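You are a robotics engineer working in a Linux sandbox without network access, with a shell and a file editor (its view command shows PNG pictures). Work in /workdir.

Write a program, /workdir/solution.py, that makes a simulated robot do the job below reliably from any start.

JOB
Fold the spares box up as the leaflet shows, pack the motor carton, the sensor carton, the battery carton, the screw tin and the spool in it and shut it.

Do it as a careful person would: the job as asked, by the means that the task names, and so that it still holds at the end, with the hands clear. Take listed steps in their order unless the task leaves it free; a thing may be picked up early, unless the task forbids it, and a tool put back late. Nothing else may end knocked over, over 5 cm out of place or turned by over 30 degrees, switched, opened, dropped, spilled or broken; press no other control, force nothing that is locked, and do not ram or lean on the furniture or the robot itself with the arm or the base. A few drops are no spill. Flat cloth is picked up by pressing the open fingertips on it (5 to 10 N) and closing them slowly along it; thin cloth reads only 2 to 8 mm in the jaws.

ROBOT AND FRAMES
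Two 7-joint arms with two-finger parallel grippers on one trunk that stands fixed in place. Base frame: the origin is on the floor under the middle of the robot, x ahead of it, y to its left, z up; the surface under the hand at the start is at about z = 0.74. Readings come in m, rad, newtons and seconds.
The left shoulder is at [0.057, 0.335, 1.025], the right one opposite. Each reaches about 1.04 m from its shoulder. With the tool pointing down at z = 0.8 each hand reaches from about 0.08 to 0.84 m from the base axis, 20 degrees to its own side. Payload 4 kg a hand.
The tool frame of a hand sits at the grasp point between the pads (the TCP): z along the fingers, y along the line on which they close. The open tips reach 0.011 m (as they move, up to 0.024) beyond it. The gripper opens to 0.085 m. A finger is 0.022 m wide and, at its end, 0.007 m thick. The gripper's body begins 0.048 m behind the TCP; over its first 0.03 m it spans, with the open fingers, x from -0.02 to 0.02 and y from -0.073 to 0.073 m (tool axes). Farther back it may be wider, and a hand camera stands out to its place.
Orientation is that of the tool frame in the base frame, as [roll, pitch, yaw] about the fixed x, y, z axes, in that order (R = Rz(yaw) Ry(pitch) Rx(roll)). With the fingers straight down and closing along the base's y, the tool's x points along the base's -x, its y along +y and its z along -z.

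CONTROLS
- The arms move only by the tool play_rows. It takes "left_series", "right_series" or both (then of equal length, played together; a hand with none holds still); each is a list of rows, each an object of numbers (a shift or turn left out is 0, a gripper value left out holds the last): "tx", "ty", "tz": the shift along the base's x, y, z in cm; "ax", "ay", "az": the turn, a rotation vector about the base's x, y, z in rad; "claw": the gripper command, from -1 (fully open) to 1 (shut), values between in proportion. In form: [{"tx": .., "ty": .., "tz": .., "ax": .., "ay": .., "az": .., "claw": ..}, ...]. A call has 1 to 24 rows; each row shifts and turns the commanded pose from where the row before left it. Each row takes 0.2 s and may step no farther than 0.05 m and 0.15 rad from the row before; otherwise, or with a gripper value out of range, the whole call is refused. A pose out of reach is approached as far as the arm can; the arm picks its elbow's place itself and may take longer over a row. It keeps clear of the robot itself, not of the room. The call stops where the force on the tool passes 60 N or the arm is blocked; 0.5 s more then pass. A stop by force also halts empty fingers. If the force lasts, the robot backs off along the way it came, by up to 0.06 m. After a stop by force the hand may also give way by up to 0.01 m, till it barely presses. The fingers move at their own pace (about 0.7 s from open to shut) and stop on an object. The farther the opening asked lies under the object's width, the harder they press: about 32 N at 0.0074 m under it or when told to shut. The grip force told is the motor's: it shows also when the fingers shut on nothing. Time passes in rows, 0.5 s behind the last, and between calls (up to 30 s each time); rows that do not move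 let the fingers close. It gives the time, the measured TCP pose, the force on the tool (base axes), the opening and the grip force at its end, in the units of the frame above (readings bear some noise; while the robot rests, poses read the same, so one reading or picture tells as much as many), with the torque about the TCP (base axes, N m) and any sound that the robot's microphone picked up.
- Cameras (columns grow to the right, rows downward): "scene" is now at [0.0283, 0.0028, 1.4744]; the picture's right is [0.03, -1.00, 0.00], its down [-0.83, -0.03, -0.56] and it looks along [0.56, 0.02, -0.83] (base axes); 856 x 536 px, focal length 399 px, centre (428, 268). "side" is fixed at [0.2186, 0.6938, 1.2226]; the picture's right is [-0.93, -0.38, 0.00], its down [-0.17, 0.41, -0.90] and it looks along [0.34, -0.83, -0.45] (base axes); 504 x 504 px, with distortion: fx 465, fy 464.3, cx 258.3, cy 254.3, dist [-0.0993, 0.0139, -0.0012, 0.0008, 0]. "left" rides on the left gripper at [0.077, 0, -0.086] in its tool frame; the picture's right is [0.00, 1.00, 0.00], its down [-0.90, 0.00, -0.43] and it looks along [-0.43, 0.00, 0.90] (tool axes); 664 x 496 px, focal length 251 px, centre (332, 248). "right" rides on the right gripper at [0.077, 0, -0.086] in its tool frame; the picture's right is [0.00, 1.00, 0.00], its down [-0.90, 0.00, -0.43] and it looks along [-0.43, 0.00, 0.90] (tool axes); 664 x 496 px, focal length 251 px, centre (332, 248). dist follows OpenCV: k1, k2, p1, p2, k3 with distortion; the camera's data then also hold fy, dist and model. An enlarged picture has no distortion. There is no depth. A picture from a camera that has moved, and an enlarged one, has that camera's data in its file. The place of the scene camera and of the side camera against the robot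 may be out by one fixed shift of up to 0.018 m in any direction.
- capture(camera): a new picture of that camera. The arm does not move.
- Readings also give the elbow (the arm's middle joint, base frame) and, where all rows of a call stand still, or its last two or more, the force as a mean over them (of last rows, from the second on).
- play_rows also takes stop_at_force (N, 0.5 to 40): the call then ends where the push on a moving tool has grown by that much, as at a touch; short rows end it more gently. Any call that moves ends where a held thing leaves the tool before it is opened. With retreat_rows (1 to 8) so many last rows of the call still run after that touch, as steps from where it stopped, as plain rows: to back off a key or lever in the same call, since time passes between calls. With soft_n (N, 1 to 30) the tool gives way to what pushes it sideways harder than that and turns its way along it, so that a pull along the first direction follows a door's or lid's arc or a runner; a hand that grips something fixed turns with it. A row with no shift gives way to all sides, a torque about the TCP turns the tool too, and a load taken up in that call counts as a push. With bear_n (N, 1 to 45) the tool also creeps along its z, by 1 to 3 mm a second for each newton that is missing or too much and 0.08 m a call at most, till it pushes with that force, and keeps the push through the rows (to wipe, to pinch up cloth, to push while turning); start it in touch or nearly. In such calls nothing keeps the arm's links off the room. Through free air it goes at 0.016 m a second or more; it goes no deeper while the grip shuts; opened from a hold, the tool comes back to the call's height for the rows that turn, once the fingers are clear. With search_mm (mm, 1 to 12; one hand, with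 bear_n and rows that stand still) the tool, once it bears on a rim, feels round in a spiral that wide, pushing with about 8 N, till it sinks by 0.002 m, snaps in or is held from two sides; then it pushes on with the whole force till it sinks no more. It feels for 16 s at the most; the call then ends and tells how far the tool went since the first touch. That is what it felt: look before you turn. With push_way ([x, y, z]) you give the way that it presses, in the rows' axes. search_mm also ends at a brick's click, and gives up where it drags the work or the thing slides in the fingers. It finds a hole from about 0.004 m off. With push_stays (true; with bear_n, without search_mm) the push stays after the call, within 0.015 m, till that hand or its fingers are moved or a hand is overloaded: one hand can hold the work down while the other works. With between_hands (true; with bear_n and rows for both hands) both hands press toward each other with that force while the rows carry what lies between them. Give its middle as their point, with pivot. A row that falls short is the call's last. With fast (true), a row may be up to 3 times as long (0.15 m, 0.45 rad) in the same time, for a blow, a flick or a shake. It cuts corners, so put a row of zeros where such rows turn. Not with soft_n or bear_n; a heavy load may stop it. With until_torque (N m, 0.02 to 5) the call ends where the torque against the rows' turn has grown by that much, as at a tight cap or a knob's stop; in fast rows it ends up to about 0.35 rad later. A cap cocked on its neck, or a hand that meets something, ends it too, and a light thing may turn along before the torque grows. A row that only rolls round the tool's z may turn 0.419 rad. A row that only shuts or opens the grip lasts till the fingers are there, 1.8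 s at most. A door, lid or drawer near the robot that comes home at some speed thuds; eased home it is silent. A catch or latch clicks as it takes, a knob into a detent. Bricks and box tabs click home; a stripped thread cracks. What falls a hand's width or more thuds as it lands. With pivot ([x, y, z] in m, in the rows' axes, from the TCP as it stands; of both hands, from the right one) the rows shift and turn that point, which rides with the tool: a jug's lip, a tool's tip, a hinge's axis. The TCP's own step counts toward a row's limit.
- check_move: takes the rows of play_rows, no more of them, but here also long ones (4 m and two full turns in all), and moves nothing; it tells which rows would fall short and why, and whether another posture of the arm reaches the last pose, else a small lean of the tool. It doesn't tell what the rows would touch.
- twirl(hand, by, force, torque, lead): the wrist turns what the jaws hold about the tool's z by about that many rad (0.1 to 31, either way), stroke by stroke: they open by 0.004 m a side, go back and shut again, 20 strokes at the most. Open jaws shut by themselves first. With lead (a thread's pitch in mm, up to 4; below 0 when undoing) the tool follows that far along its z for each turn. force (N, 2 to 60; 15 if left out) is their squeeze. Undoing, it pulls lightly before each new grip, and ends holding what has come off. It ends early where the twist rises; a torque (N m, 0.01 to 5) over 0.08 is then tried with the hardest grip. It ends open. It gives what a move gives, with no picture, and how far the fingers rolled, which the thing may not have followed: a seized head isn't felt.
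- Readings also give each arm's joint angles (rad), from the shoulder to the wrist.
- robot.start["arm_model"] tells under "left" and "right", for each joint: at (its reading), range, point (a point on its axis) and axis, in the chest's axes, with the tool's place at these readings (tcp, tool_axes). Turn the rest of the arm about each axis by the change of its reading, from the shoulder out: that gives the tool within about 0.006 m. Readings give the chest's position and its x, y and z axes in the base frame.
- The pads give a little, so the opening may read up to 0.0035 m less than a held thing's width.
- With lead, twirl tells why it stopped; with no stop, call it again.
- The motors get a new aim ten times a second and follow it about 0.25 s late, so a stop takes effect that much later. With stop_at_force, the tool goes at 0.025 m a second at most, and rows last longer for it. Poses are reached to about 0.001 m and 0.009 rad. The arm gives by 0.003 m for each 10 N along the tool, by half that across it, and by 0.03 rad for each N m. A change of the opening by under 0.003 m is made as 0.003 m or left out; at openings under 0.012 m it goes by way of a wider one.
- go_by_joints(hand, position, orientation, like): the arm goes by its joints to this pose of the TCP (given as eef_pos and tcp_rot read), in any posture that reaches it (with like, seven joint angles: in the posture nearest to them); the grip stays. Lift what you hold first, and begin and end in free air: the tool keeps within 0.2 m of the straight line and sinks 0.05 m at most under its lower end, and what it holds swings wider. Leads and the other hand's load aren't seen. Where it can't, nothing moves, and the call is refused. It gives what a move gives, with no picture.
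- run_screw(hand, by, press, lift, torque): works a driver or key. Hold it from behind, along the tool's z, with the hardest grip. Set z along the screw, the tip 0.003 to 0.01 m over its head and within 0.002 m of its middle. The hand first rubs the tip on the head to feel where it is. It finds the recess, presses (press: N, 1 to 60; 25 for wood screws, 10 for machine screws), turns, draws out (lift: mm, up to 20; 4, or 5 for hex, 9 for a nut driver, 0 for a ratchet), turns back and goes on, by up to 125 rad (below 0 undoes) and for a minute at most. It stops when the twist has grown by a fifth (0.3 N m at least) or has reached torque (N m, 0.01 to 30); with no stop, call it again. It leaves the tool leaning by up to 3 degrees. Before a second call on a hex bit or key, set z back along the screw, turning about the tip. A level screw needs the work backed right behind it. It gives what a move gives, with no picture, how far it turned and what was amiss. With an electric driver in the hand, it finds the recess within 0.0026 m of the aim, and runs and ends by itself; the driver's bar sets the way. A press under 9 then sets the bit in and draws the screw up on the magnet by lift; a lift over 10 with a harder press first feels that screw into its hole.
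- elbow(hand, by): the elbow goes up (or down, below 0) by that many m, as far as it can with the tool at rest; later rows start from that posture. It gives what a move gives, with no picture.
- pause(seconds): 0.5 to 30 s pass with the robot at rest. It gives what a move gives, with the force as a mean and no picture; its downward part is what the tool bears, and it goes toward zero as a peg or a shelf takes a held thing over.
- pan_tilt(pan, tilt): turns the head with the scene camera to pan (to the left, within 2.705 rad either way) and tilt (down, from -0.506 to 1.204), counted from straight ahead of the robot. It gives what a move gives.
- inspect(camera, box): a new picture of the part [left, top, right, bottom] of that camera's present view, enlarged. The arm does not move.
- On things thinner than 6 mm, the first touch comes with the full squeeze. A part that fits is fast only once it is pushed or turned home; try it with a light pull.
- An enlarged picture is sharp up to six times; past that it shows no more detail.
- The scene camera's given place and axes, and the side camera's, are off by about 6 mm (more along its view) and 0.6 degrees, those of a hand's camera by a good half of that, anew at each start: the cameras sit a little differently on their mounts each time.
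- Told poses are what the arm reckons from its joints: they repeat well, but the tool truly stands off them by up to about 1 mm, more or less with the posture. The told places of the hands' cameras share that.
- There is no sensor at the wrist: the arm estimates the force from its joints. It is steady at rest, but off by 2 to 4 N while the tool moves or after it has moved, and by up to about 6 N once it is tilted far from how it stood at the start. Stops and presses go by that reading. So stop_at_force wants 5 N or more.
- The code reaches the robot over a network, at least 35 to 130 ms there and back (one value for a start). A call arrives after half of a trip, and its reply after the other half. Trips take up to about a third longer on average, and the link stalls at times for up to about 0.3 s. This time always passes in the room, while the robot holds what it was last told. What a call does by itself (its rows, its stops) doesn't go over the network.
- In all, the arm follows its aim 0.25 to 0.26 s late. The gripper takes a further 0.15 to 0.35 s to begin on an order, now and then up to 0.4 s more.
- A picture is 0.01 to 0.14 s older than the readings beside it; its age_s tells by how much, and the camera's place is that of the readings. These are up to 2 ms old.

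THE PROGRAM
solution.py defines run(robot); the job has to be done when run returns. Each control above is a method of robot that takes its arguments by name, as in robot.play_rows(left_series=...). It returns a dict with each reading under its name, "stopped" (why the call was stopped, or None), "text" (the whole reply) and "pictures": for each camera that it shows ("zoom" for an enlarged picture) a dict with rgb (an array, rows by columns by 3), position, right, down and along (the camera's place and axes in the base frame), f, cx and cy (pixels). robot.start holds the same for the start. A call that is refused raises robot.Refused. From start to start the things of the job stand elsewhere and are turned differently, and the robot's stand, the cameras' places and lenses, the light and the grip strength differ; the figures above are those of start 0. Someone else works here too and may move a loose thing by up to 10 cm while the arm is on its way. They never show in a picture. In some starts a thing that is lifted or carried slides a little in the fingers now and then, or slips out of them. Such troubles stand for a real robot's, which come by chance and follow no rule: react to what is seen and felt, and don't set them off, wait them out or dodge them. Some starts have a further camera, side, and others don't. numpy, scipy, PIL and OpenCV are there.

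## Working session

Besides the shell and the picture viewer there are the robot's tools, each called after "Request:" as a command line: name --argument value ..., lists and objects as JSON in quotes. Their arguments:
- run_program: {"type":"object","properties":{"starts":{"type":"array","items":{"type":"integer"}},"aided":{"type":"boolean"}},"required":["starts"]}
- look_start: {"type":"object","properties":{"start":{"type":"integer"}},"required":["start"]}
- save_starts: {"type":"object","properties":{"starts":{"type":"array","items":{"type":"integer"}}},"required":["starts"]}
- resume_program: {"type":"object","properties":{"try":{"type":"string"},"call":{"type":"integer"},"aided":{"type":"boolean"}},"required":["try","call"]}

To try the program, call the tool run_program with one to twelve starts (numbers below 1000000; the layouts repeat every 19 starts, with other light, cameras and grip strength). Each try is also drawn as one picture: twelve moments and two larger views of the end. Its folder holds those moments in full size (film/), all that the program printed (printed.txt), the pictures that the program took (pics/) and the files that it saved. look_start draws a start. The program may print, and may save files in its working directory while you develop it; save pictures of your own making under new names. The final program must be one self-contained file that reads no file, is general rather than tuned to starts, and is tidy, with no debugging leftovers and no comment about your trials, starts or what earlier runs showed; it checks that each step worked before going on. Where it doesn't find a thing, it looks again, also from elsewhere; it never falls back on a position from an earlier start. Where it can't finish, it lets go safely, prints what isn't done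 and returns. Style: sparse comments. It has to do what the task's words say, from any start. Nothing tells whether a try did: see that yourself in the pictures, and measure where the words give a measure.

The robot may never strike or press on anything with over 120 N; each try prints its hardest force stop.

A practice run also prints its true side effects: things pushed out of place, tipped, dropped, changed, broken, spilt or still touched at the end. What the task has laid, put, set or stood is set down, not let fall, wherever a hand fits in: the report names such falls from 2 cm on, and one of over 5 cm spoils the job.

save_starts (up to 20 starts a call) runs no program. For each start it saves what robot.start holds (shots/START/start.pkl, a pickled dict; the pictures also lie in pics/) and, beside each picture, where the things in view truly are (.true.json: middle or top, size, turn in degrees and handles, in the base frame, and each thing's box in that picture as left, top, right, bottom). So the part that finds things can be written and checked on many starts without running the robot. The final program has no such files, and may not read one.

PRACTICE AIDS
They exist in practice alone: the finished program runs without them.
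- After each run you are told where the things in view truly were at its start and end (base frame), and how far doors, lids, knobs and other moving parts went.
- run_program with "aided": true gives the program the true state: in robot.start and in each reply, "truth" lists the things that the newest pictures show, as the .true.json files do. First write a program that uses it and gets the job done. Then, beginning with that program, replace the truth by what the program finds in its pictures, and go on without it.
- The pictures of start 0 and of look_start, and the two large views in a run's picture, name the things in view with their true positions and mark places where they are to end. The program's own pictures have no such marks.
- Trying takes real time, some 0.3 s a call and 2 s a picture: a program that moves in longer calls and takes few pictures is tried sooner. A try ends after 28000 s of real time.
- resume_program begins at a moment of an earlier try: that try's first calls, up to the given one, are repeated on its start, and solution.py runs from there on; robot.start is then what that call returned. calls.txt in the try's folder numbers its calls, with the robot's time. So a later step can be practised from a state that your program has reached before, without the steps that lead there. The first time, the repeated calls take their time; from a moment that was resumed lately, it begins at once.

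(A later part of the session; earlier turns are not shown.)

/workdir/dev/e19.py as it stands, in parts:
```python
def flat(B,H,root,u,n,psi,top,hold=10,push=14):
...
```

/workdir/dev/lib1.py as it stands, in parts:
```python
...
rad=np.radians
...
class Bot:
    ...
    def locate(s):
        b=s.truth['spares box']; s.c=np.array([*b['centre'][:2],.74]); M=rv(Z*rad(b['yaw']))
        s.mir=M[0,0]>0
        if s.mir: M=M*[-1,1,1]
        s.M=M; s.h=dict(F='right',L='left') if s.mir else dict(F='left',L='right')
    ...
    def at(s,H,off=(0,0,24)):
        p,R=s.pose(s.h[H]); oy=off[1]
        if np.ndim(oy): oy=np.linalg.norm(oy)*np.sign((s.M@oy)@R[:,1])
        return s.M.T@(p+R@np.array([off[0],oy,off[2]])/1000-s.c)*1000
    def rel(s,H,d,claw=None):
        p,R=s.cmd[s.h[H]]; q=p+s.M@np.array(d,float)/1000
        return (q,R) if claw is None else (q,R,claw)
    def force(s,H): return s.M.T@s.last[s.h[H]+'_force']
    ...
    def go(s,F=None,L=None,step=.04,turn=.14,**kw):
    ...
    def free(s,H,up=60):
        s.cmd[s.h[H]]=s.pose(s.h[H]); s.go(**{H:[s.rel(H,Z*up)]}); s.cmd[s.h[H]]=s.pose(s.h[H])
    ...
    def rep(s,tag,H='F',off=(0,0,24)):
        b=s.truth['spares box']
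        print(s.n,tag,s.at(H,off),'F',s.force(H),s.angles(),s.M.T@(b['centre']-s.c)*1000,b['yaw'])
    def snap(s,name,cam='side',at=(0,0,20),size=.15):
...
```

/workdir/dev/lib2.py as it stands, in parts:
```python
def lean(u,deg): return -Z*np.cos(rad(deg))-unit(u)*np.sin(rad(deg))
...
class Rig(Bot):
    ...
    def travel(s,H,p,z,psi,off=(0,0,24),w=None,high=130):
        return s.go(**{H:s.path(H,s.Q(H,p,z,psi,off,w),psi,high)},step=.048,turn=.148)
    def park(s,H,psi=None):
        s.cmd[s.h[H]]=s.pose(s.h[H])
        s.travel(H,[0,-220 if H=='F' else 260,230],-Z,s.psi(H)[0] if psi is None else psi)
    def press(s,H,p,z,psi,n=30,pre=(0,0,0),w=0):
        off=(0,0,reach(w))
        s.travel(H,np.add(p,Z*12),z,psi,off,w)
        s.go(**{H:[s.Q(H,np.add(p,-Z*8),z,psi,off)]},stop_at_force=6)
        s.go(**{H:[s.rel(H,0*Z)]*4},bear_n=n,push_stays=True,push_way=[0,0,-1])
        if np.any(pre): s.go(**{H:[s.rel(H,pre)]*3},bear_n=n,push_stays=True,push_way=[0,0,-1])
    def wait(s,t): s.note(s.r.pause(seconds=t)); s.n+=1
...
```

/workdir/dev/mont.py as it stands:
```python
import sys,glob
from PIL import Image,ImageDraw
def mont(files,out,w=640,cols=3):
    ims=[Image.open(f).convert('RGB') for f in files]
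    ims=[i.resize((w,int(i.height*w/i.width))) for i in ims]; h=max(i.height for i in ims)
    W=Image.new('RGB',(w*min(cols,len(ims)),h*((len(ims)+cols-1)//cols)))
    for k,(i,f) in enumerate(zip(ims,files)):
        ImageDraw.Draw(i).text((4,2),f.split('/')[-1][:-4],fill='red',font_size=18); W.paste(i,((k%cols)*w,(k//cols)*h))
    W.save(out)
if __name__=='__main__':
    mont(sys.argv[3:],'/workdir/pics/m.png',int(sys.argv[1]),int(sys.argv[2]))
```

Request:
resume_program --try "runs/027_start3" --call 156 --aided true

```text
start 3: the program ran to its end; ended at 434 s after 51 calls; force stops 0; side effects: none; picture: runs/028_start3/film.png
truly, at the start (base frame, m): spares box middle [0.549, 0.092, 0.741], turned -168.0 degrees; motor carton middle [0.756, 0.037, 0.75], turned 105.0 degrees; spares box inside top [0.55, 0.091, 0.743], turned -168.0 degrees; sensor carton middle [0.778, 0.203, 0.749], turned 153.0 degrees; battery carton middle [0.803, 0.264, 0.748], turned -177.0 degrees; screw tin middle [0.769, -0.209, 0.748], turned 179.0 degrees; spool middle [0.803, -0.042, 0.749], turned 91.0 degrees; alcohol bottle middle [0.553, -0.308, 0.786], turned -90.0 degrees; spares box right lid wing middle [0.488, -0.125, 0.741], turned to 0.0 degrees (shut 90.0, open 0.0); flux bottle middle [0.492, -0.308, 0.772], turned -90.0 degrees; lens fluid bottle middle [0.435, -0.308, 0.781], turned -90.0 degrees; spares box lid flap middle [0.61, -0.189, 0.741], turned to 0.0 degrees (shut 90.0, open 0.0); glue remover bottle middle [0.615, -0.308, 0.777], turned -90.0 degrees; spares box lid middle [0.591, -0.1, 0.741], turned to 0.0 degrees (shut 90.0, open 0.0); contact cleaner bottle middle [0.675, -0.308, 0.79], turned -90.0 degrees; spares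 box right back ear middle [0.458, -0.03, 0.741], turned to 0.0 degrees (shut 90.0, open 0.0)
truly, at the end (base frame, m): spares box middle [0.533, 0.1, 0.742], turned -174.0 degrees; motor carton middle [0.756, 0.037, 0.75], turned 105.0 degrees; spares box inside top [0.534, 0.098, 0.743], turned -174.0 degrees; sensor carton middle [0.778, 0.203, 0.749], turned 153.0 degrees; battery carton middle [0.803, 0.264, 0.748], turned -177.0 degrees; screw tin middle [0.769, -0.209, 0.748], turned 179.0 degrees; spool middle [0.803, -0.042, 0.749], turned 91.0 degrees; spares box lid flap middle [0.561, -0.163, 0.761], turned to 99.8 degrees (shut 90.0, open 0.0); spares box wall top middle [0.526, 0.173, 0.79], turned to 87.7 degrees (shut 90.0, open 0.0); spares box right lid wing middle [0.466, -0.108, 0.76], turned to 85.5 degrees (shut 90.0, open 0.0); spares box left lid wing middle [0.643, -0.089, 0.76], turned to 82.3 degrees (shut 90.0, open 0.0); alcohol bottle middle [0.553, -0.308, 0.786], turned -90.0 degrees; spares box lid middle [0.554, -0.096, 0.741], turned to 0.0 degrees (shut 90.0, open 0.0); spares box front wall middle [0.525, 0.176, 0.766], turned to 89.4 degrees (shut 90.0, open 0.0); glue remover bottle middle [0.615, -0.308, 0.777], turned -90.0 degrees; spares box inner wall middle [0.526, 0.169, 0.766], turned to 91.4 degrees (shut 90.0, open 0.0)
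truly, parts that move: spares box right lid wing turns from 90 (shut) to 0 (open) degrees: 0 at the start, 0 to 143.9 on the way, 85.5 at the end; spares box lid flap turns from 90 (shut) to 0 (open) degrees: 0 at the start, 0 to 166.9 on the way, 99.8 at the end; spares box lid turns from 90 (shut) to 0 (open) degrees: 0 at the start, 0 to 0.1 on the way, 0 at the end; spares box right back ear turns from 90 (shut) to 0 (open) degrees: 0 at the start, 0 to 89.3 on the way, 89.2 at the end; spares box inner wall turns from 90 (shut) to 0 (open) degrees: 106.2 at the start, 91.4 to 106.2 on the way, 91.4 at the end; spares box front wall turns from 90 (shut) to 0 (open) degrees: 89.7 at the start, 89.4 to 90.6 on the way, 89.4 at the end; spares box wall top turns from 90 (shut) to 0 (open) degrees: 72.6 at the start, 72.6 to 88.4 on the way, 87.7 at the end; spares box left side turns from 90 (shut) to 0 (open) degrees: 88.4 at the start, 88.4 to 89.2 on the way, 89.1 at the end
7 lifted [ 19.7 292.6  29.8] F [-0.8 11.1  6.3] ~wt=88 lf=49 ~fw=89 ~iw=91 ~lfe=90 ~rfe=90 lbe=87 rbe=89 ls=89 ~rs=89 [-1.   0.1  2. ] -174.0
9 free [ 19.9 316.9  29. ] F [-0.6  0.7  1.4] ~wt=88 lf=24 ~fw=89 ~iw=91 ~lfe=90 ~rfe=90 lbe=87 rbe=89 ls=89 ~rs=89 [-1.   0.1  2. ] -174.0
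11 held [ 20.4 240.5   9.5] F [2.5 2.8 3.3] ~wt=88 lf=167 ~fw=89 ~iw=91 ~lfe=90 ~rfe=90 lbe=87 rbe=89 ls=89 rs=89 [0. 0. 2.] -174.0
12 rest [ 21.1 282.3  24. ] F [1.6 2.8 0.2] ~wt=88 lf=100 ~fw=89 ~iw=91 ~lfe=90 ~rfe=90 lbe=87 rbe=89 ls=89 ~rs=89 [0. 0. 2.] -174.0
23 lifted [112.  224.5  26.4] F [12.4  3.7  3.9] ~wt=88 lf=100 ~fw=89 ~iw=91 ~lfe=90 ~rfe=90 lbe=87 rbe=89 ls=89 rlw=42 rs=89 [0.1 1.  2. ] -173.0
25 free [137.8 223.1  29.9] F [0.4 0.6 0.2] ~wt=88 lf=100 ~fw=89 ~iw=91 ~lfe=90 ~rfe=90 lbe=87 rbe=89 ls=89 rlw=20 rs=89 [0.1 1.  2. ] -173.0
27 held [ 64.5 223.5  18.2] F [1.8 2.  3.4] ~wt=88 lf=100 ~fw=89 ~iw=91 ~lfe=90 ~rfe=90 lbe=87 rbe=89 ls=89 rlw=144 rs=89 [0. 0. 2.] -173.0
28 rest [102.8 222.8  24.7] F [ 0.   0.9 -0.3] ~wt=88 lf=100 ~fw=89 ~iw=91 ~lfe=90 ~rfe=90 lbe=87 rbe=89 ls=89 rlw=86 rs=89 [0. 0. 2.] -173.0
37 lifted [-108.5  223.6   30.4] F [-6.3  3.3  2.3] ~wt=88 lf=100 ~fw=89 ~iw=91 ~lfe=90 ~rfe=90 lbe=87 rbe=89 llw=47 ls=89 rlw=86 rs=89 [-0.9  1.1  2. ] -174.0
39 free [-136.7  222.2   29.5] F [-1.4  1.6  0.7] ~wt=88 lf=100 ~fw=89 ~iw=91 ~lfe=90 ~rfe=90 lbe=87 rbe=89 llw=19 ls=89 rlw=86 rs=89 [-0.9  1.1  2. ] -174.0
41 held [-64.5 223.1  21.1] F [-1.7  1.1  2.3] ~wt=88 lf=100 ~fw=89 ~iw=91 ~lfe=90 ~rfe=90 lbe=87 rbe=89 llw=139 ls=89 rlw=86 rs=89 [-1.   0.1  2. ] -174.0
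42 rest [-101.3  222.4   26. ] F [0.4 1.6 1. ] ~wt=88 lf=100 ~fw=89 ~iw=91 ~lfe=90 ~rfe=90 lbe=87 rbe=89 llw=82 ls=89 rlw=86 rs=89 [-1.   0.1  2. ] -174.0
47 end [  -0.8 -221.8  227.5] F [ 1.   0.8 -1.1] wt=88 lf=100 fw=89 iw=91 ~lfe=90 ~rfe=90 ~lbe=87 ~rbe=89 llw=82 ~ls=89 rlw=86 ~rs=89 [-0.3 -3.   2. ] -174.0
```

```bash
cd /workdir && python3 dev/mont.py 700 2 runs/028_start3/b.png runs/028_start3/c.png; tail -5 runs/028_start3/calls.txt
```

```text
203 433.1 s play_rows
204 433.1 s capture
205 433.2 s inspect
206 433.4 s capture
207 433.5 s inspect
```

View /workdir/pics/m.png

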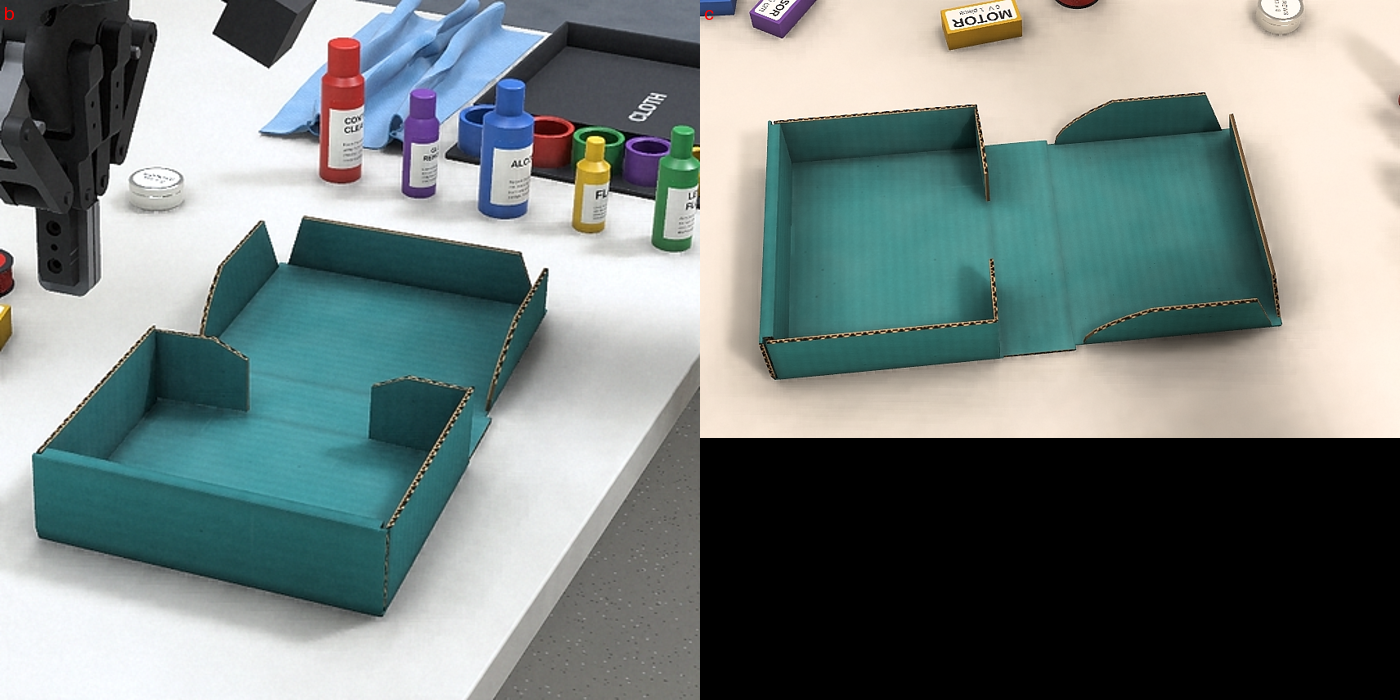

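```bash
cd /workdir
cat > dev/e20.py <<'EOF'
def raise_lid(B):
    u=Y; nose=(0,u*42.5,11); H='L'
    B.press('F',[0,0,3],lean(-Y,25),0,30,pre=Y*4); B.locate()
    Q=lambda s,h,lam:B.Q(H,u*s+Z*h,lean(u,lam),0,nose)
    def pol(a,r,lam,off=1.5):
        a=rad(a); return Q(76.7+r*np.cos(a)+off*np.sin(a),1.5+r*np.sin(a)-off*np.cos(a),lam)
    B.travel(H,u*277+Z*10,lean(u,3),0,nose,85)
    B.go(L=[Q(277,-5,3)],stop_at_force=6); z0=B.at(H,nose)[2]
    B.go(L=[Q(268,z0-1,3),Q(262,z0-1,3)]); B.rep('push',H,nose)
    for a,r,lam in((3,185,3),(8,185,6),(15,184,12),(25,182,18),(35,180,24),(50,176,30),(65,172,30),(80,170,25),(92,170,20)):
        B.go(L=[pol(a,r,lam)],step=.015); B.rep('up',H,nose)
    B.snap('a',at=(0,80,80),size=.2)
    B.go(L=[Q(76.7-120*np.sin(rad(a))+2,49.5+120*np.cos(rad(a)),20) for a in(10,20,28)],step=.015); B.wait(8); B.rep('over',H,nose)
    B.go(L=[Q(76.7,170,20),pol(70,172,25),pol(50,176,30),pol(45,210,30)],step=.02); B.rep('rest',H,nose)
    B.free('L',60); B.free('F',20); B.park('F',270); B.park('L',0); B.rep('parked')
    B.snap('b',at=(0,80,60),size=.2)
def shut(B):
    B.locate()
    z=lean(-Y,35); front=(-11,0,11)
    B.travel('F',[0,-90,38],z,270,front,85); B.go(F=[B.Q('F',[0,-78.5,38],z,270,front)],step=.007); B.rep('back','F',front)
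    tip=(0,-Y*46,11); nose=(0,Y*42.5,11)
    I=lambda s,h,lam:B.Q('L',[0,s,h],lean(Y,lam),0,tip)
    O=lambda s,h,lam:B.Q('L',[0,s,h],lean(Y,lam),0,nose)
    B.travel('L',[0,230,200],lean(Y,45),0,tip,85,high=220)
    B.go(L=[I(190,115,45)])
    for k in((150,115,45),(115,122,45),(82,124,45),(55,121,47),(38,113,50)):
        B.go(L=[I(*k)],step=.012); B.rep('push','L',tip)
    for k in((79,40,50),(78,36,42),(78,32,35),(78,29,28),(78,27,22),(78,25,18),(77,22,17),(77,18,17)):
        B.go(L=[O(*k)]*2,step=.007,turn=.06); B.rep('shut','L',tip); print('      ',B.force('L'))
        if k[2]==28: B.snap('c',at=(0,0,50),size=.16)
    B.wait(8)
    B.go(L=[O(78,25,22),O(85,32,30)],step=.007,turn=.06); B.rep('ease','L',tip)
    B.free('L',70); B.rep('off'); B.go(F=[B.rel('F',-Y*20)]); B.park('F'); B.park('L'); B.rep('end')
    B.snap('d',at=(0,0,40),size=.16)
def run(robot):
    B=Rig(robot); B.angles=lambda:' '.join('%s=%.0f'%(''.join(w[0] for w in n[11:].split()),t['now']) for n,t in B.truth.items() if 'now' in t and n in B.fresh and ('lid' in n or 'back' in n))
    raise_lid(B); shut(B)
EOF
cat dev/lib1.py dev/lib2.py dev/e20.py > solution.py
```

```text
(no output)
```

Request:
resume_program --try "runs/028_start3" --call 203 --aided true

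```text
start 3: the program ran to its end; ended at 522 s after 52 calls; force stops 0; side effects: none; picture: runs/029_start3/film.png
truly, at the start (base frame, m): spares box middle [0.549, 0.092, 0.741], turned -168.0 degrees; motor carton middle [0.756, 0.037, 0.75], turned 105.0 degrees; spares box inside top [0.55, 0.091, 0.743], turned -168.0 degrees; sensor carton middle [0.778, 0.203, 0.749], turned 153.0 degrees; battery carton middle [0.803, 0.264, 0.748], turned -177.0 degrees; screw tin middle [0.769, -0.209, 0.748], turned 179.0 degrees; spool middle [0.803, -0.042, 0.749], turned 91.0 degrees; alcohol bottle middle [0.553, -0.308, 0.786], turned -90.0 degrees; spares box right lid wing middle [0.488, -0.125, 0.741], turned to 0.0 degrees (shut 90.0, open 0.0); flux bottle middle [0.492, -0.308, 0.772], turned -90.0 degrees; lens fluid bottle middle [0.435, -0.308, 0.781], turned -90.0 degrees; spares box lid flap middle [0.61, -0.189, 0.741], turned to 0.0 degrees (shut 90.0, open 0.0); glue remover bottle middle [0.615, -0.308, 0.777], turned -90.0 degrees; spares box lid middle [0.591, -0.1, 0.741], turned to 0.0 degrees (shut 90.0, open 0.0); contact cleaner bottle middle [0.675, -0.308, 0.79], turned -90.0 degrees; spares box right back ear middle [0.458, -0.03, 0.741], turned to 0.0 degrees (shut 90.0, open 0.0)
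truly, at the end (base frame, m): spares box middle [0.532, 0.102, 0.741], turned -174.0 degrees; motor carton middle [0.756, 0.037, 0.75], turned 105.0 degrees; spares box inside top [0.532, 0.1, 0.743], turned -174.0 degrees; sensor carton middle [0.778, 0.203, 0.749], turned 153.0 degrees; battery carton middle [0.803, 0.264, 0.748], turned -177.0 degrees; screw tin middle [0.769, -0.209, 0.748], turned 179.0 degrees; spool middle [0.803, -0.042, 0.749], turned 91.0 degrees; spares box lid flap middle [0.558, -0.15, 0.798], turned to 100.0 degrees (shut 90.0, open 0.0); spares box right lid wing middle [0.464, -0.098, 0.78], turned to 85.5 degrees (shut 90.0, open 0.0); spares box lid middle [0.552, -0.091, 0.761], turned to 15.7 degrees (shut 90.0, open 0.0); spares box left lid wing middle [0.641, -0.079, 0.779], turned to 82.3 degrees (shut 90.0, open 0.0); spares box wall top middle [0.525, 0.175, 0.789], turned to 93.4 degrees (shut 90.0, open 0.0); alcohol bottle middle [0.553, -0.308, 0.786], turned -90.0 degrees; spares box front wall middle [0.524, 0.178, 0.766], turned to 89.4 degrees (shut 90.0, open 0.0); glue remover bottle middle [0.615, -0.308, 0.777], turned -90.0 degrees; spares box inner wall middle [0.525, 0.171, 0.765], turned to 85.8 degrees (shut 90.0, open 0.0)
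truly, parts that move: spares box right lid wing turns from 90 (shut) to 0 (open) degrees: 0 at the start, 0 to 143.9 on the way, 85.5 at the end; spares box lid flap turns from 90 (shut) to 0 (open) degrees: 0 at the start, 0 to 166.9 on the way, 100 at the end; spares box lid turns from 90 (shut) to 0 (open) degrees: 0 at the start, 0 to 49.3 on the way, 15.7 at the end; spares box right back ear turns from 90 (shut) to 0 (open) degrees: 0 at the start, 0 to 89.2 on the way, 89.1 at the end; spares box wall top turns from 90 (shut) to 0 (open) degrees: 87.8 at the start, 87.6 to 94.8 on the way, 93.4 at the end; spares box front wall turns from 90 (shut) to 0 (open) degrees: 89.4 at the start, 89.4 to 90.5 on the way, 89.4 at the end; spares box inner wall turns from 90 (shut) to 0 (open) degrees: 91.4 at the start, 85.3 to 91.5 on the way, 85.8 at the end; spares box right front ear turns from 90 (shut) to 0 (open) degrees: 89.6 at the start, 89.6 to 90.5 on the way, 89.6 at the end
 1.] -174.0
13 up [  0.5 190.8 135.3] F [ 1.3  2.  -1.6] lf=100 l=49 lbe=87 [0. 0. 1.] -174.0
14 up [  0.4 151.9 155.3] F [ 2.5  0.9 -0.5] rbe=89 lbe=87 bw=-0 [0. 0. 1.] -174.0
15 up [ -0.1 108.2 167.7] F [ 0.1  1.4 -0.4] rbe=89 lbe=87 bw=0 [0. 0. 1.] -174.0
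16 up [  0.6  73.4 170.1] F [0.9 2.3 0.3] rbe=89 lbe=87 bw=0 [0. 0. 1.] -174.0
  !! 19 ['right hand out of reach, approached as far as the arm can: row 4 (row 4: the arm would meet the other arm; short by 0.006 m and 0.0 rad)']
20 over [  0.1  37.2 163.4] F [1.2 4.5 5. ] rbe=89 lbe=87 bw=0 [-1.   0.1  1. ] -174.0
21 rest [  0.7 225.  145.9] F [ 0.5  1.8 -1.9] rbe=89 lbe=87 bw=0 [-1.   0.1  1. ] -174.0
26 parked [  -1.2 -221.2  229.5] F [ 1.1 -1.5 -0.8] lf=100 rlw=86 llw=82 l=17 [ 0.9 -1.1  1. ] -174.0
29 back [ -1.6 -79.4  37.1] F [ 0.2  0.1 -0.6] lf=100 rbe=89 lbe=87 [0. 0. 1.] -174.0
32 push [ -0.6 150.1 115.2] F [ 0.8  3.3 -2.3] lf=103 rlw=86 llw=82 l=12 bw=0 [-0.1 -1.   2. ] -174.0
33 push [ -0.5 115.1 122.6] F [ 0.7  2.1 -0.4] lf=100 rlw=86 llw=82 l=16 bw=0 [-0.1 -1.   2. ] -174.0
34 push [ -0.2  82.4 123.7] F [1.  2.8 0.5] rlw=86 l=16 rbe=89 lbe=87 bw=0 [-0.1 -1.   1. ] -174.0
35 push [ -0.1  55.1 120.7] F [ 1.   1.2 -1.2] l=16 rbe=89 lbe=87 bw=0 [-0.1 -1.   1. ] -174.0
36 push [ -0.3  38.2 112.8] F [ 0.2  2.1 -0.8] rbe=89 lbe=87 bw=0 [-0.1 -1.   1. ] -174.0
37 shut [ -0.3  22.8 108.3] F [ 0.4  2.8 -0.7] rbe=89 lbe=87 bw=0 [-0.1 -1.   1. ] -174.0
       [ 0.4  2.8 -0.7]
38 shut [-0.1 12.6 95.6] F [ 0.7  1.6 -0.6] rbe=89 lbe=87 bw=0 [-0.1 -1.   1. ] -174.0
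       [ 0.7  1.6 -0.6]
39 shut [-0.8  6.2 83.2] F [-0.3  1.7  0.6] rbe=89 lbe=87 bw=0 [-0.1 -1.   1. ] -174.0
       [-0.3  1.7  0.6]
40 shut [-0.3  0.  71.4] F [ 1.1  2.4 -1.9] rbe=89 lbe=87 bw=0 [-0.1 -1.   1. ] -174.0
       [ 1.1  2.4 -1.9]
42 shut [-0.6 -4.4 60.3] F [ 0.7  2.7 -0.3] rbe=89 lbe=87 bw=0 [-0.1 -1.   1. ] -174.0
       [ 0.7  2.7 -0.3]
43 shut [-0.7 -5.7 52.9] F [-0.4  2.9 -0.4] rbe=89 lbe=87 bw=0 [-0.1 -1.   1. ] -174.0
       [-0.4  2.9 -0.4]
44 shut [ 0.1 -7.3 48.7] F [ 1.1  1.3 -0.1] rbe=89 lbe=87 bw=0 [-0.1 -1.   1. ] -174.0
       [ 1.1  1.3 -0.1]
45 shut [ 0.2 -7.4 44.4] F [1.4 2.1 1.3] rbe=89 lbe=87 bw=0 [-0.1 -1.   1. ] -174.0
       [1.4 2.1 1.3]
47 ease [-0.4  8.1 76.6] F [ 0.6  1.6 -2.2] rbe=89 lbe=87 bw=0 [-0.1 -1.   1. ] -174.0
48 off [ -1.1 -81.2  20.1] F [-0.5  1.2  0.4] rbe=89 lbe=87 bw=0 [-0.1 -1.   1. ] -174.0
51 end [   0.1 -219.4  230.1] F [ 2.   0.5 -1.7] lf=100 rlw=86 llw=82 l=16 [-0.1 -1.   1. ] -174.0
```

```bash
cd /workdir && head -8 runs/029_start3/printed.txt; python3 dev/mont.py 450 4 runs/029_start3/a.png runs/029_start3/b.png runs/029_start3/c.png runs/029_start3/d.png
```

```text
7 push [  0.1 268.3  -0.2] F [1.1 9.4 5.6] lf=100 rlw=86 l=-0 [0. 0. 1.] -174.0
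8 up [  0.7 267.8   8.2] F [-0.1  9.5  0. ] lf=100 rlw=86 l=2 [0. 0. 1.] -174.0
9 up [  0.  266.1  24.8] F [-1.   9.2  1.2] lf=100 rlw=86 l=5 [0. 0. 1.] -174.0
10 up [  0.3 261.1  47. ] F [-0.3  7.7  1.7] lf=100 rlw=86 l=10 [0. 0. 1.] -174.0
11 up [  0.4 247.9  77.2] F [4.4 9.2 2.6] lf=100 rlw=86 l=21 [0. 0. 1.] -174.0
12 up [  0.1 227.7 104.3] F [0.3 5.  0.3] lf=100 l=36 lbe=87 [0. 0. 1.] -174.0
13 up [  0.5 190.8 135.3] F [ 1.3  2.  -1.6] lf=100 l=49 lbe=87 [0. 0. 1.] -174.0
14 up [  0.4 151.9 155.3] F [ 2.5  0.9 -0.5] rbe=89 lbe=87 bw=-0 [0. 0. 1.] -174.0
```

View /workdir/pics/m.png

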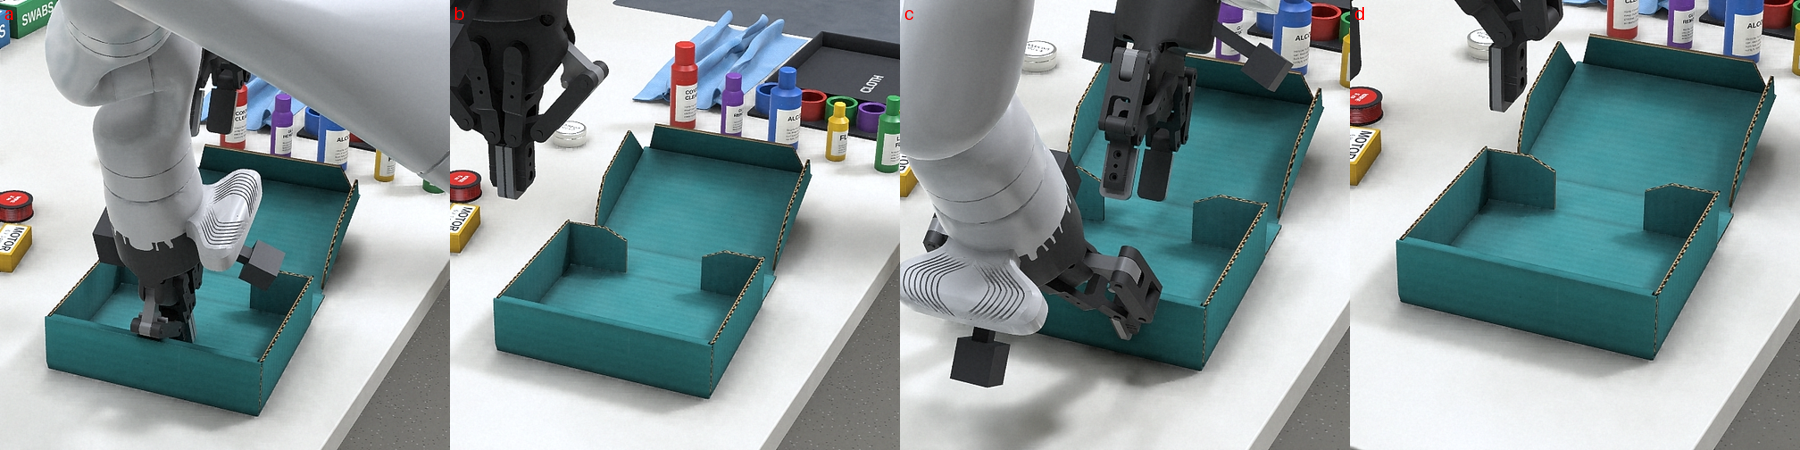

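```bash
cd /workdir; ls
```

```text
dev
geo.py
ov.py
pics
runs
shots
solution.py
start0
```

```bash
cd /workdir; cat dev/lib1.py dev/lib2.py
```

```text
import numpy as np, time, pickle
from PIL import Image
from scipy.spatial.transform import Rotation as Rot
np.set_printoptions(suppress=True, precision=1, linewidth=200)
X,Y,Z=np.eye(3)
rad=np.radians
def unit(v):
    v=np.asarray(v,float); return v/np.linalg.norm(v)
def rv(v): return Rot.from_rotvec(v).as_matrix()
def tip(claw):
    w=42.5*(1-claw)/2
    return w, 11+np.sqrt(57.15**2-(w-4.9)**2)-43.04-.9*(1-w/42.5)
class Bot:
    "box frame in mm: x toward the robot, y toward the lid; hand F is on the front wall's side, L on the lid's"
    def __init__(s,robot):
        s.r=robot; s.last=robot.start; s.truth={}; s.cams={}; s.note(robot.start)
        s.cmd={h:s.pose(h) for h in('left','right')}; s.n=0
        s.locate()
    def locate(s):
        b=s.truth['spares box']; s.c=np.array([*b['centre'][:2],.74]); M=rv(Z*rad(b['yaw']))
        s.mir=M[0,0]>0
        if s.mir: M=M*[-1,1,1]
        s.M=M; s.h=dict(F='right',L='left') if s.mir else dict(F='left',L='right')
    def note(s,r):
        if 'left_eef_pos' in r: s.last=r
        if r.get('truth'): s.fresh={t['name'] for t in r['truth']}
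        for t in r.get('truth',[]) or []: s.truth[t['name']]=t
        return r
    def pose(s,h):
        return np.array(s.last[h+'_eef_pos'],float),Rot.from_euler('xyz',s.last[h+'_tcp_rot']).as_matrix()
    def W(s,p): return s.c+s.M@np.array(p,float)/1000
    def P(s,p,z,cam,off=(0,0,24),claw=None):
        "pose with tool point at p; z along fingers, cam = rough tool x; off = (tool x, box-frame vector giving side of y or 0, tool z)"
        z=unit(s.M@np.array(z,float)); x=s.M@np.array(cam,float); x=unit(x-(x@z)*z); y=np.cross(z,x)
        R=np.c_[x,y,z]; oy=off[1]
        if np.ndim(oy): oy=np.linalg.norm(oy)*np.sign((s.M@oy)@y)
        q=s.W(p)-R@np.array([off[0],oy,off[2]])/1000
        return (q,R) if claw is None else (q,R,claw)
    def at(s,H,off=(0,0,24)):
        p,R=s.pose(s.h[H]); oy=off[1]
        if np.ndim(oy): oy=np.linalg.norm(oy)*np.sign((s.M@oy)@R[:,1])
        return s.M.T@(p+R@np.array([off[0],oy,off[2]])/1000-s.c)*1000
    def rel(s,H,d,claw=None):
        p,R=s.cmd[s.h[H]]; q=p+s.M@np.array(d,float)/1000
        return (q,R) if claw is None else (q,R,claw)
    def force(s,H): return s.M.T@s.last[s.h[H]+'_force']
    def rows(s,h,way,step,turn):
        p,R=s.cmd[h]; out=[]
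        for w in way:
            q,S=w[0],w[1]
            d=q-p; a=Rot.from_matrix(S@R.T).as_rotvec()
            n=max(1,int(np.ceil(max(np.linalg.norm(d)/step,np.linalg.norm(a)/turn))))
            for i in range(n):
                row=dict(tx=100*d[0]/n,ty=100*d[1]/n,tz=100*d[2]/n,ax=a[0]/n,ay=a[1]/n,az=a[2]/n)
                if len(w)>2: row['claw']=w[2]
                out.append({k:float(v) for k,v in row.items()})
            p,R=q,S
        s.cmd[h]=(p,R)
        return out
    def go(s,F=None,L=None,step=.04,turn=.14,**kw):
        ser={s.h[H]:s.rows(s.h[H],w,step,turn) for H,w in(('F',F),('L',L)) if w}
        n=max(map(len,ser.values()))
        for v in ser.values(): v+= [{'tx':0.}]*(n-len(v))
        bad=False
        for i in range(0,n,24):
            r=s.note(s.r.play_rows(**{h+'_series':v[i:i+24] for h,v in ser.items()},**kw)); s.n+=1
            extra=[l for l in r['text'].split('\n') if not l.startswith(('t:','left_','right_','chest','head pan','left joints','right joints')) and 'as much as was asked' not in l]
            if extra: print('  !!',s.n,extra)
            if r['stopped'] or any('short' in l for l in extra): bad=True; break
        if bad or 'bear_n' in kw or 'soft_n' in kw:
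            for h in ser: s.cmd[h]=s.pose(h)
        return r
    def hold(s,H,p,z,cam,n=30,pre=(0,0,0),claw=1):
        s.go(**{H:[s.P(np.add(p,[0,0,60]),z,cam,claw=claw),s.P(np.add(p,[0,0,10]),z,cam)]})
        s.go(**{H:[s.P(np.add(p,[0,0,-8]),z,cam)]},stop_at_force=6)
        s.go(**{H:[s.rel(H,0*Z)]*4},bear_n=n,push_stays=True,push_way=[0,0,-1])
        if np.any(pre): s.go(**{H:[s.rel(H,pre)]*3},bear_n=n,push_stays=True,push_way=[0,0,-1])
    def free(s,H,up=60):
        s.cmd[s.h[H]]=s.pose(s.h[H]); s.go(**{H:[s.rel(H,Z*up)]}); s.cmd[s.h[H]]=s.pose(s.h[H])
    def angles(s):
        return ' '.join('%s%s=%.0f'%('' if n in s.fresh else '~',''.join(w[0] for w in n[11:].split()) if n[11:]!='lid' else 'lid',t['now']) for n,t in s.truth.items() if 'now' in t and abs(t['now'])>.6)
    def rep(s,tag,H='F',off=(0,0,24)):
        b=s.truth['spares box']
        print(s.n,tag,s.at(H,off),'F',s.force(H),s.angles(),s.M.T@(b['centre']-s.c)*1000,b['yaw'])
    def snap(s,name,cam='side',at=(0,0,20),size=.15):
        if at is None: r=s.note(s.r.capture(camera=cam)); P=r['pictures'][cam]
        else:
            if cam not in s.cams: s.cams[cam]=s.r.start['pictures'].get(cam) or s.r.capture(camera=cam)['pictures'][cam]; s.n+=cam not in s.r.start['pictures']
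            c=s.cams[cam]; d=s.W(at)-c['position']; z=d@c['along']
            u=c['cx']+c['f']*(d@c['right'])/z; v=c['cy']+c['f']*(d@c['down'])/z; k=c['f']*size/z
            r=s.note(s.r.inspect(camera=cam,box=[int(u-k),int(v-k*.7),int(u+k),int(v+k*.7)])); P=r['pictures']['zoom']
        s.n+=1
        Image.fromarray(P['rgb']).save(name+'.png')
def lean(u,deg): return -Z*np.cos(rad(deg))-unit(u)*np.sin(rad(deg))
def claw(w): return float(1-2*w/85.2)
def reach(w): return 11+np.sqrt(57.15**2-(w/2-4.9)**2)-43.04-.9*(1-w/85)
def tilt(z):
    a=np.cross(-Z,z); n=np.linalg.norm(a)
    return rv(a/n*np.arctan2(n,-z[2])) if n>1e-9 else np.eye(3)
def camdir(H,z,psi):
    s=1 if H=='F' else -1
    return tilt(unit(z))@[np.cos(rad(psi)),s*np.sin(rad(psi)),0]
class Rig(Bot):
    def psi(s,H):
        R=s.M.T@s.cmd[s.h[H]][1]; x=tilt(R[:,2]).T@R[:,0]
        return (np.degrees(np.arctan2(x[1]*(1 if H=='F' else -1),x[0]))+45)%360-45,R[:,2]
    def Q(s,H,p,z,psi,off=(0,0,24),w=None): return s.P(p,z,camdir(H,z,psi),off,None if w is None else claw(w))
    def path(s,H,goal,psi,high=130):
        p0=s.M.T@(s.cmd[s.h[H]][0]-s.c)*1000; p1=s.M.T@(goal[0]-s.c)*1000
        a0,z0=s.psi(H); z1=s.M.T@goal[1][:,2]
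        a=p0+Z*max(0,high-p0[2]); b=p1+Z*max(0,high-p1[2])
        way=[s.Q(H,a,z0,a0,(0,0,0))]
        n=int(max(abs(psi-a0)/60,1))+1
        for t in np.arange(1,n+1)/n: way.append(s.Q(H,a+(b-a)*t,z0+(z1-z0)*t,a0+(psi-a0)*t,(0,0,0))+goal[2:])
        return way+[goal]
    def travel(s,H,p,z,psi,off=(0,0,24),w=None,high=130):
        return s.go(**{H:s.path(H,s.Q(H,p,z,psi,off,w),psi,high)},step=.048,turn=.148)
    def park(s,H,psi=None):
        s.cmd[s.h[H]]=s.pose(s.h[H])
        s.travel(H,[0,-220 if H=='F' else 260,230],-Z,s.psi(H)[0] if psi is None else psi)
    def press(s,H,p,z,psi,n=30,pre=(0,0,0),w=0):
        off=(0,0,reach(w))
        s.travel(H,np.add(p,Z*12),z,psi,off,w)
        s.go(**{H:[s.Q(H,np.add(p,-Z*8),z,psi,off)]},stop_at_force=6)
        s.go(**{H:[s.rel(H,0*Z)]*4},bear_n=n,push_stays=True,push_way=[0,0,-1])
        if np.any(pre): s.go(**{H:[s.rel(H,pre)]*3},bear_n=n,push_stays=True,push_way=[0,0,-1])
    def wait(s,t): s.note(s.r.pause(seconds=t)); s.n+=1
def square(B,goal):
    B.park('F',270)
    B.press('L',[0,60,3],-Z,0,12,w=85)
    p,R=B.cmd[B.h['L']]; yaw=np.arctan2(-B.M[1,0],-B.M[0,0]); T=rv(-Z*yaw)
    q=np.array([*goal,.74])+T@(p-B.c)
    B.go(L=[(q,T@R)],step=.01,turn=.04); B.locate(); B.rep('squared','L')
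    B.free('L',30)
def side(B,sg):
    u=X*sg; nose=(0,u*42.5,11); y=-35*Y
    B.press('L',[0,45,3],lean(Y,30),0,36,pre=u*6); B.locate()
    z=lean(u,3); Q=lambda p:B.Q('F',p,z,270,nose)
    B.travel('F',u*146+y+Z*10,z,270,nose,85)
    B.go(F=[Q(u*146+y-Z*5)],stop_at_force=6); z0=B.at('F',nose)[2]
    way=[Q(u*x+y+Z*(z0-1)) for x in(138,130,124)]
    for a in (5,12,20,28,36,44,52): way.append(Q(u*(89.5+35*np.cos(rad(a)))+y+Z*(z0+1+41*np.sin(rad(a)))))
    B.go(F=way); B.rep('lifted','F',nose); B.wait(2)
    B.go(F=[Q(u*150+y+Z*38)]); B.rep('free','F',nose); B.locate()
    z=lean(u,25)
    def pol(a,r=32,off=1.5):
        a=rad(a); return Q(u*(91.5+r*np.cos(a)+off*np.sin(a))+y+Z*(1.5+r*np.sin(a)-off*np.cos(a)))
    B.go(F=[Q(u*150+y+Z*6),Q(u*135+y+Z*6)]+[pol(a) for a in np.linspace(20,150,12)],step=.012); B.wait(10); B.rep('held','F',nose)
    B.go(F=[pol(a) for a in np.linspace(140,60,6)],step=.012); B.rep('side','F',nose)
    B.free('F',70); B.free('L',20)
def ear(B,H,sg,q=45):
    u=X*sg; v=-Y if H=='F' else Y; w=32; off=(0,-u*w/2,reach(w)); B.locate()
    Q=lambda a,b:B.Q(H,u*a+v*b+Z*14,-Z,270,off)
    B.travel(H,u*122+v*108+Z*14,-Z,270,off,w)
    B.go(**{H:[Q(*k) for k in((95,108),(77,102),(69,88),(68,65),(68,q))]},step=.01); B.wait(8); B.rep('ear held',H,off)
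    B.snap('ear%s%d'%(H,sg))
    B.go(**{H:[Q(68,70),Q(70,100)]},step=.01); B.rep('ear',H,off)
```

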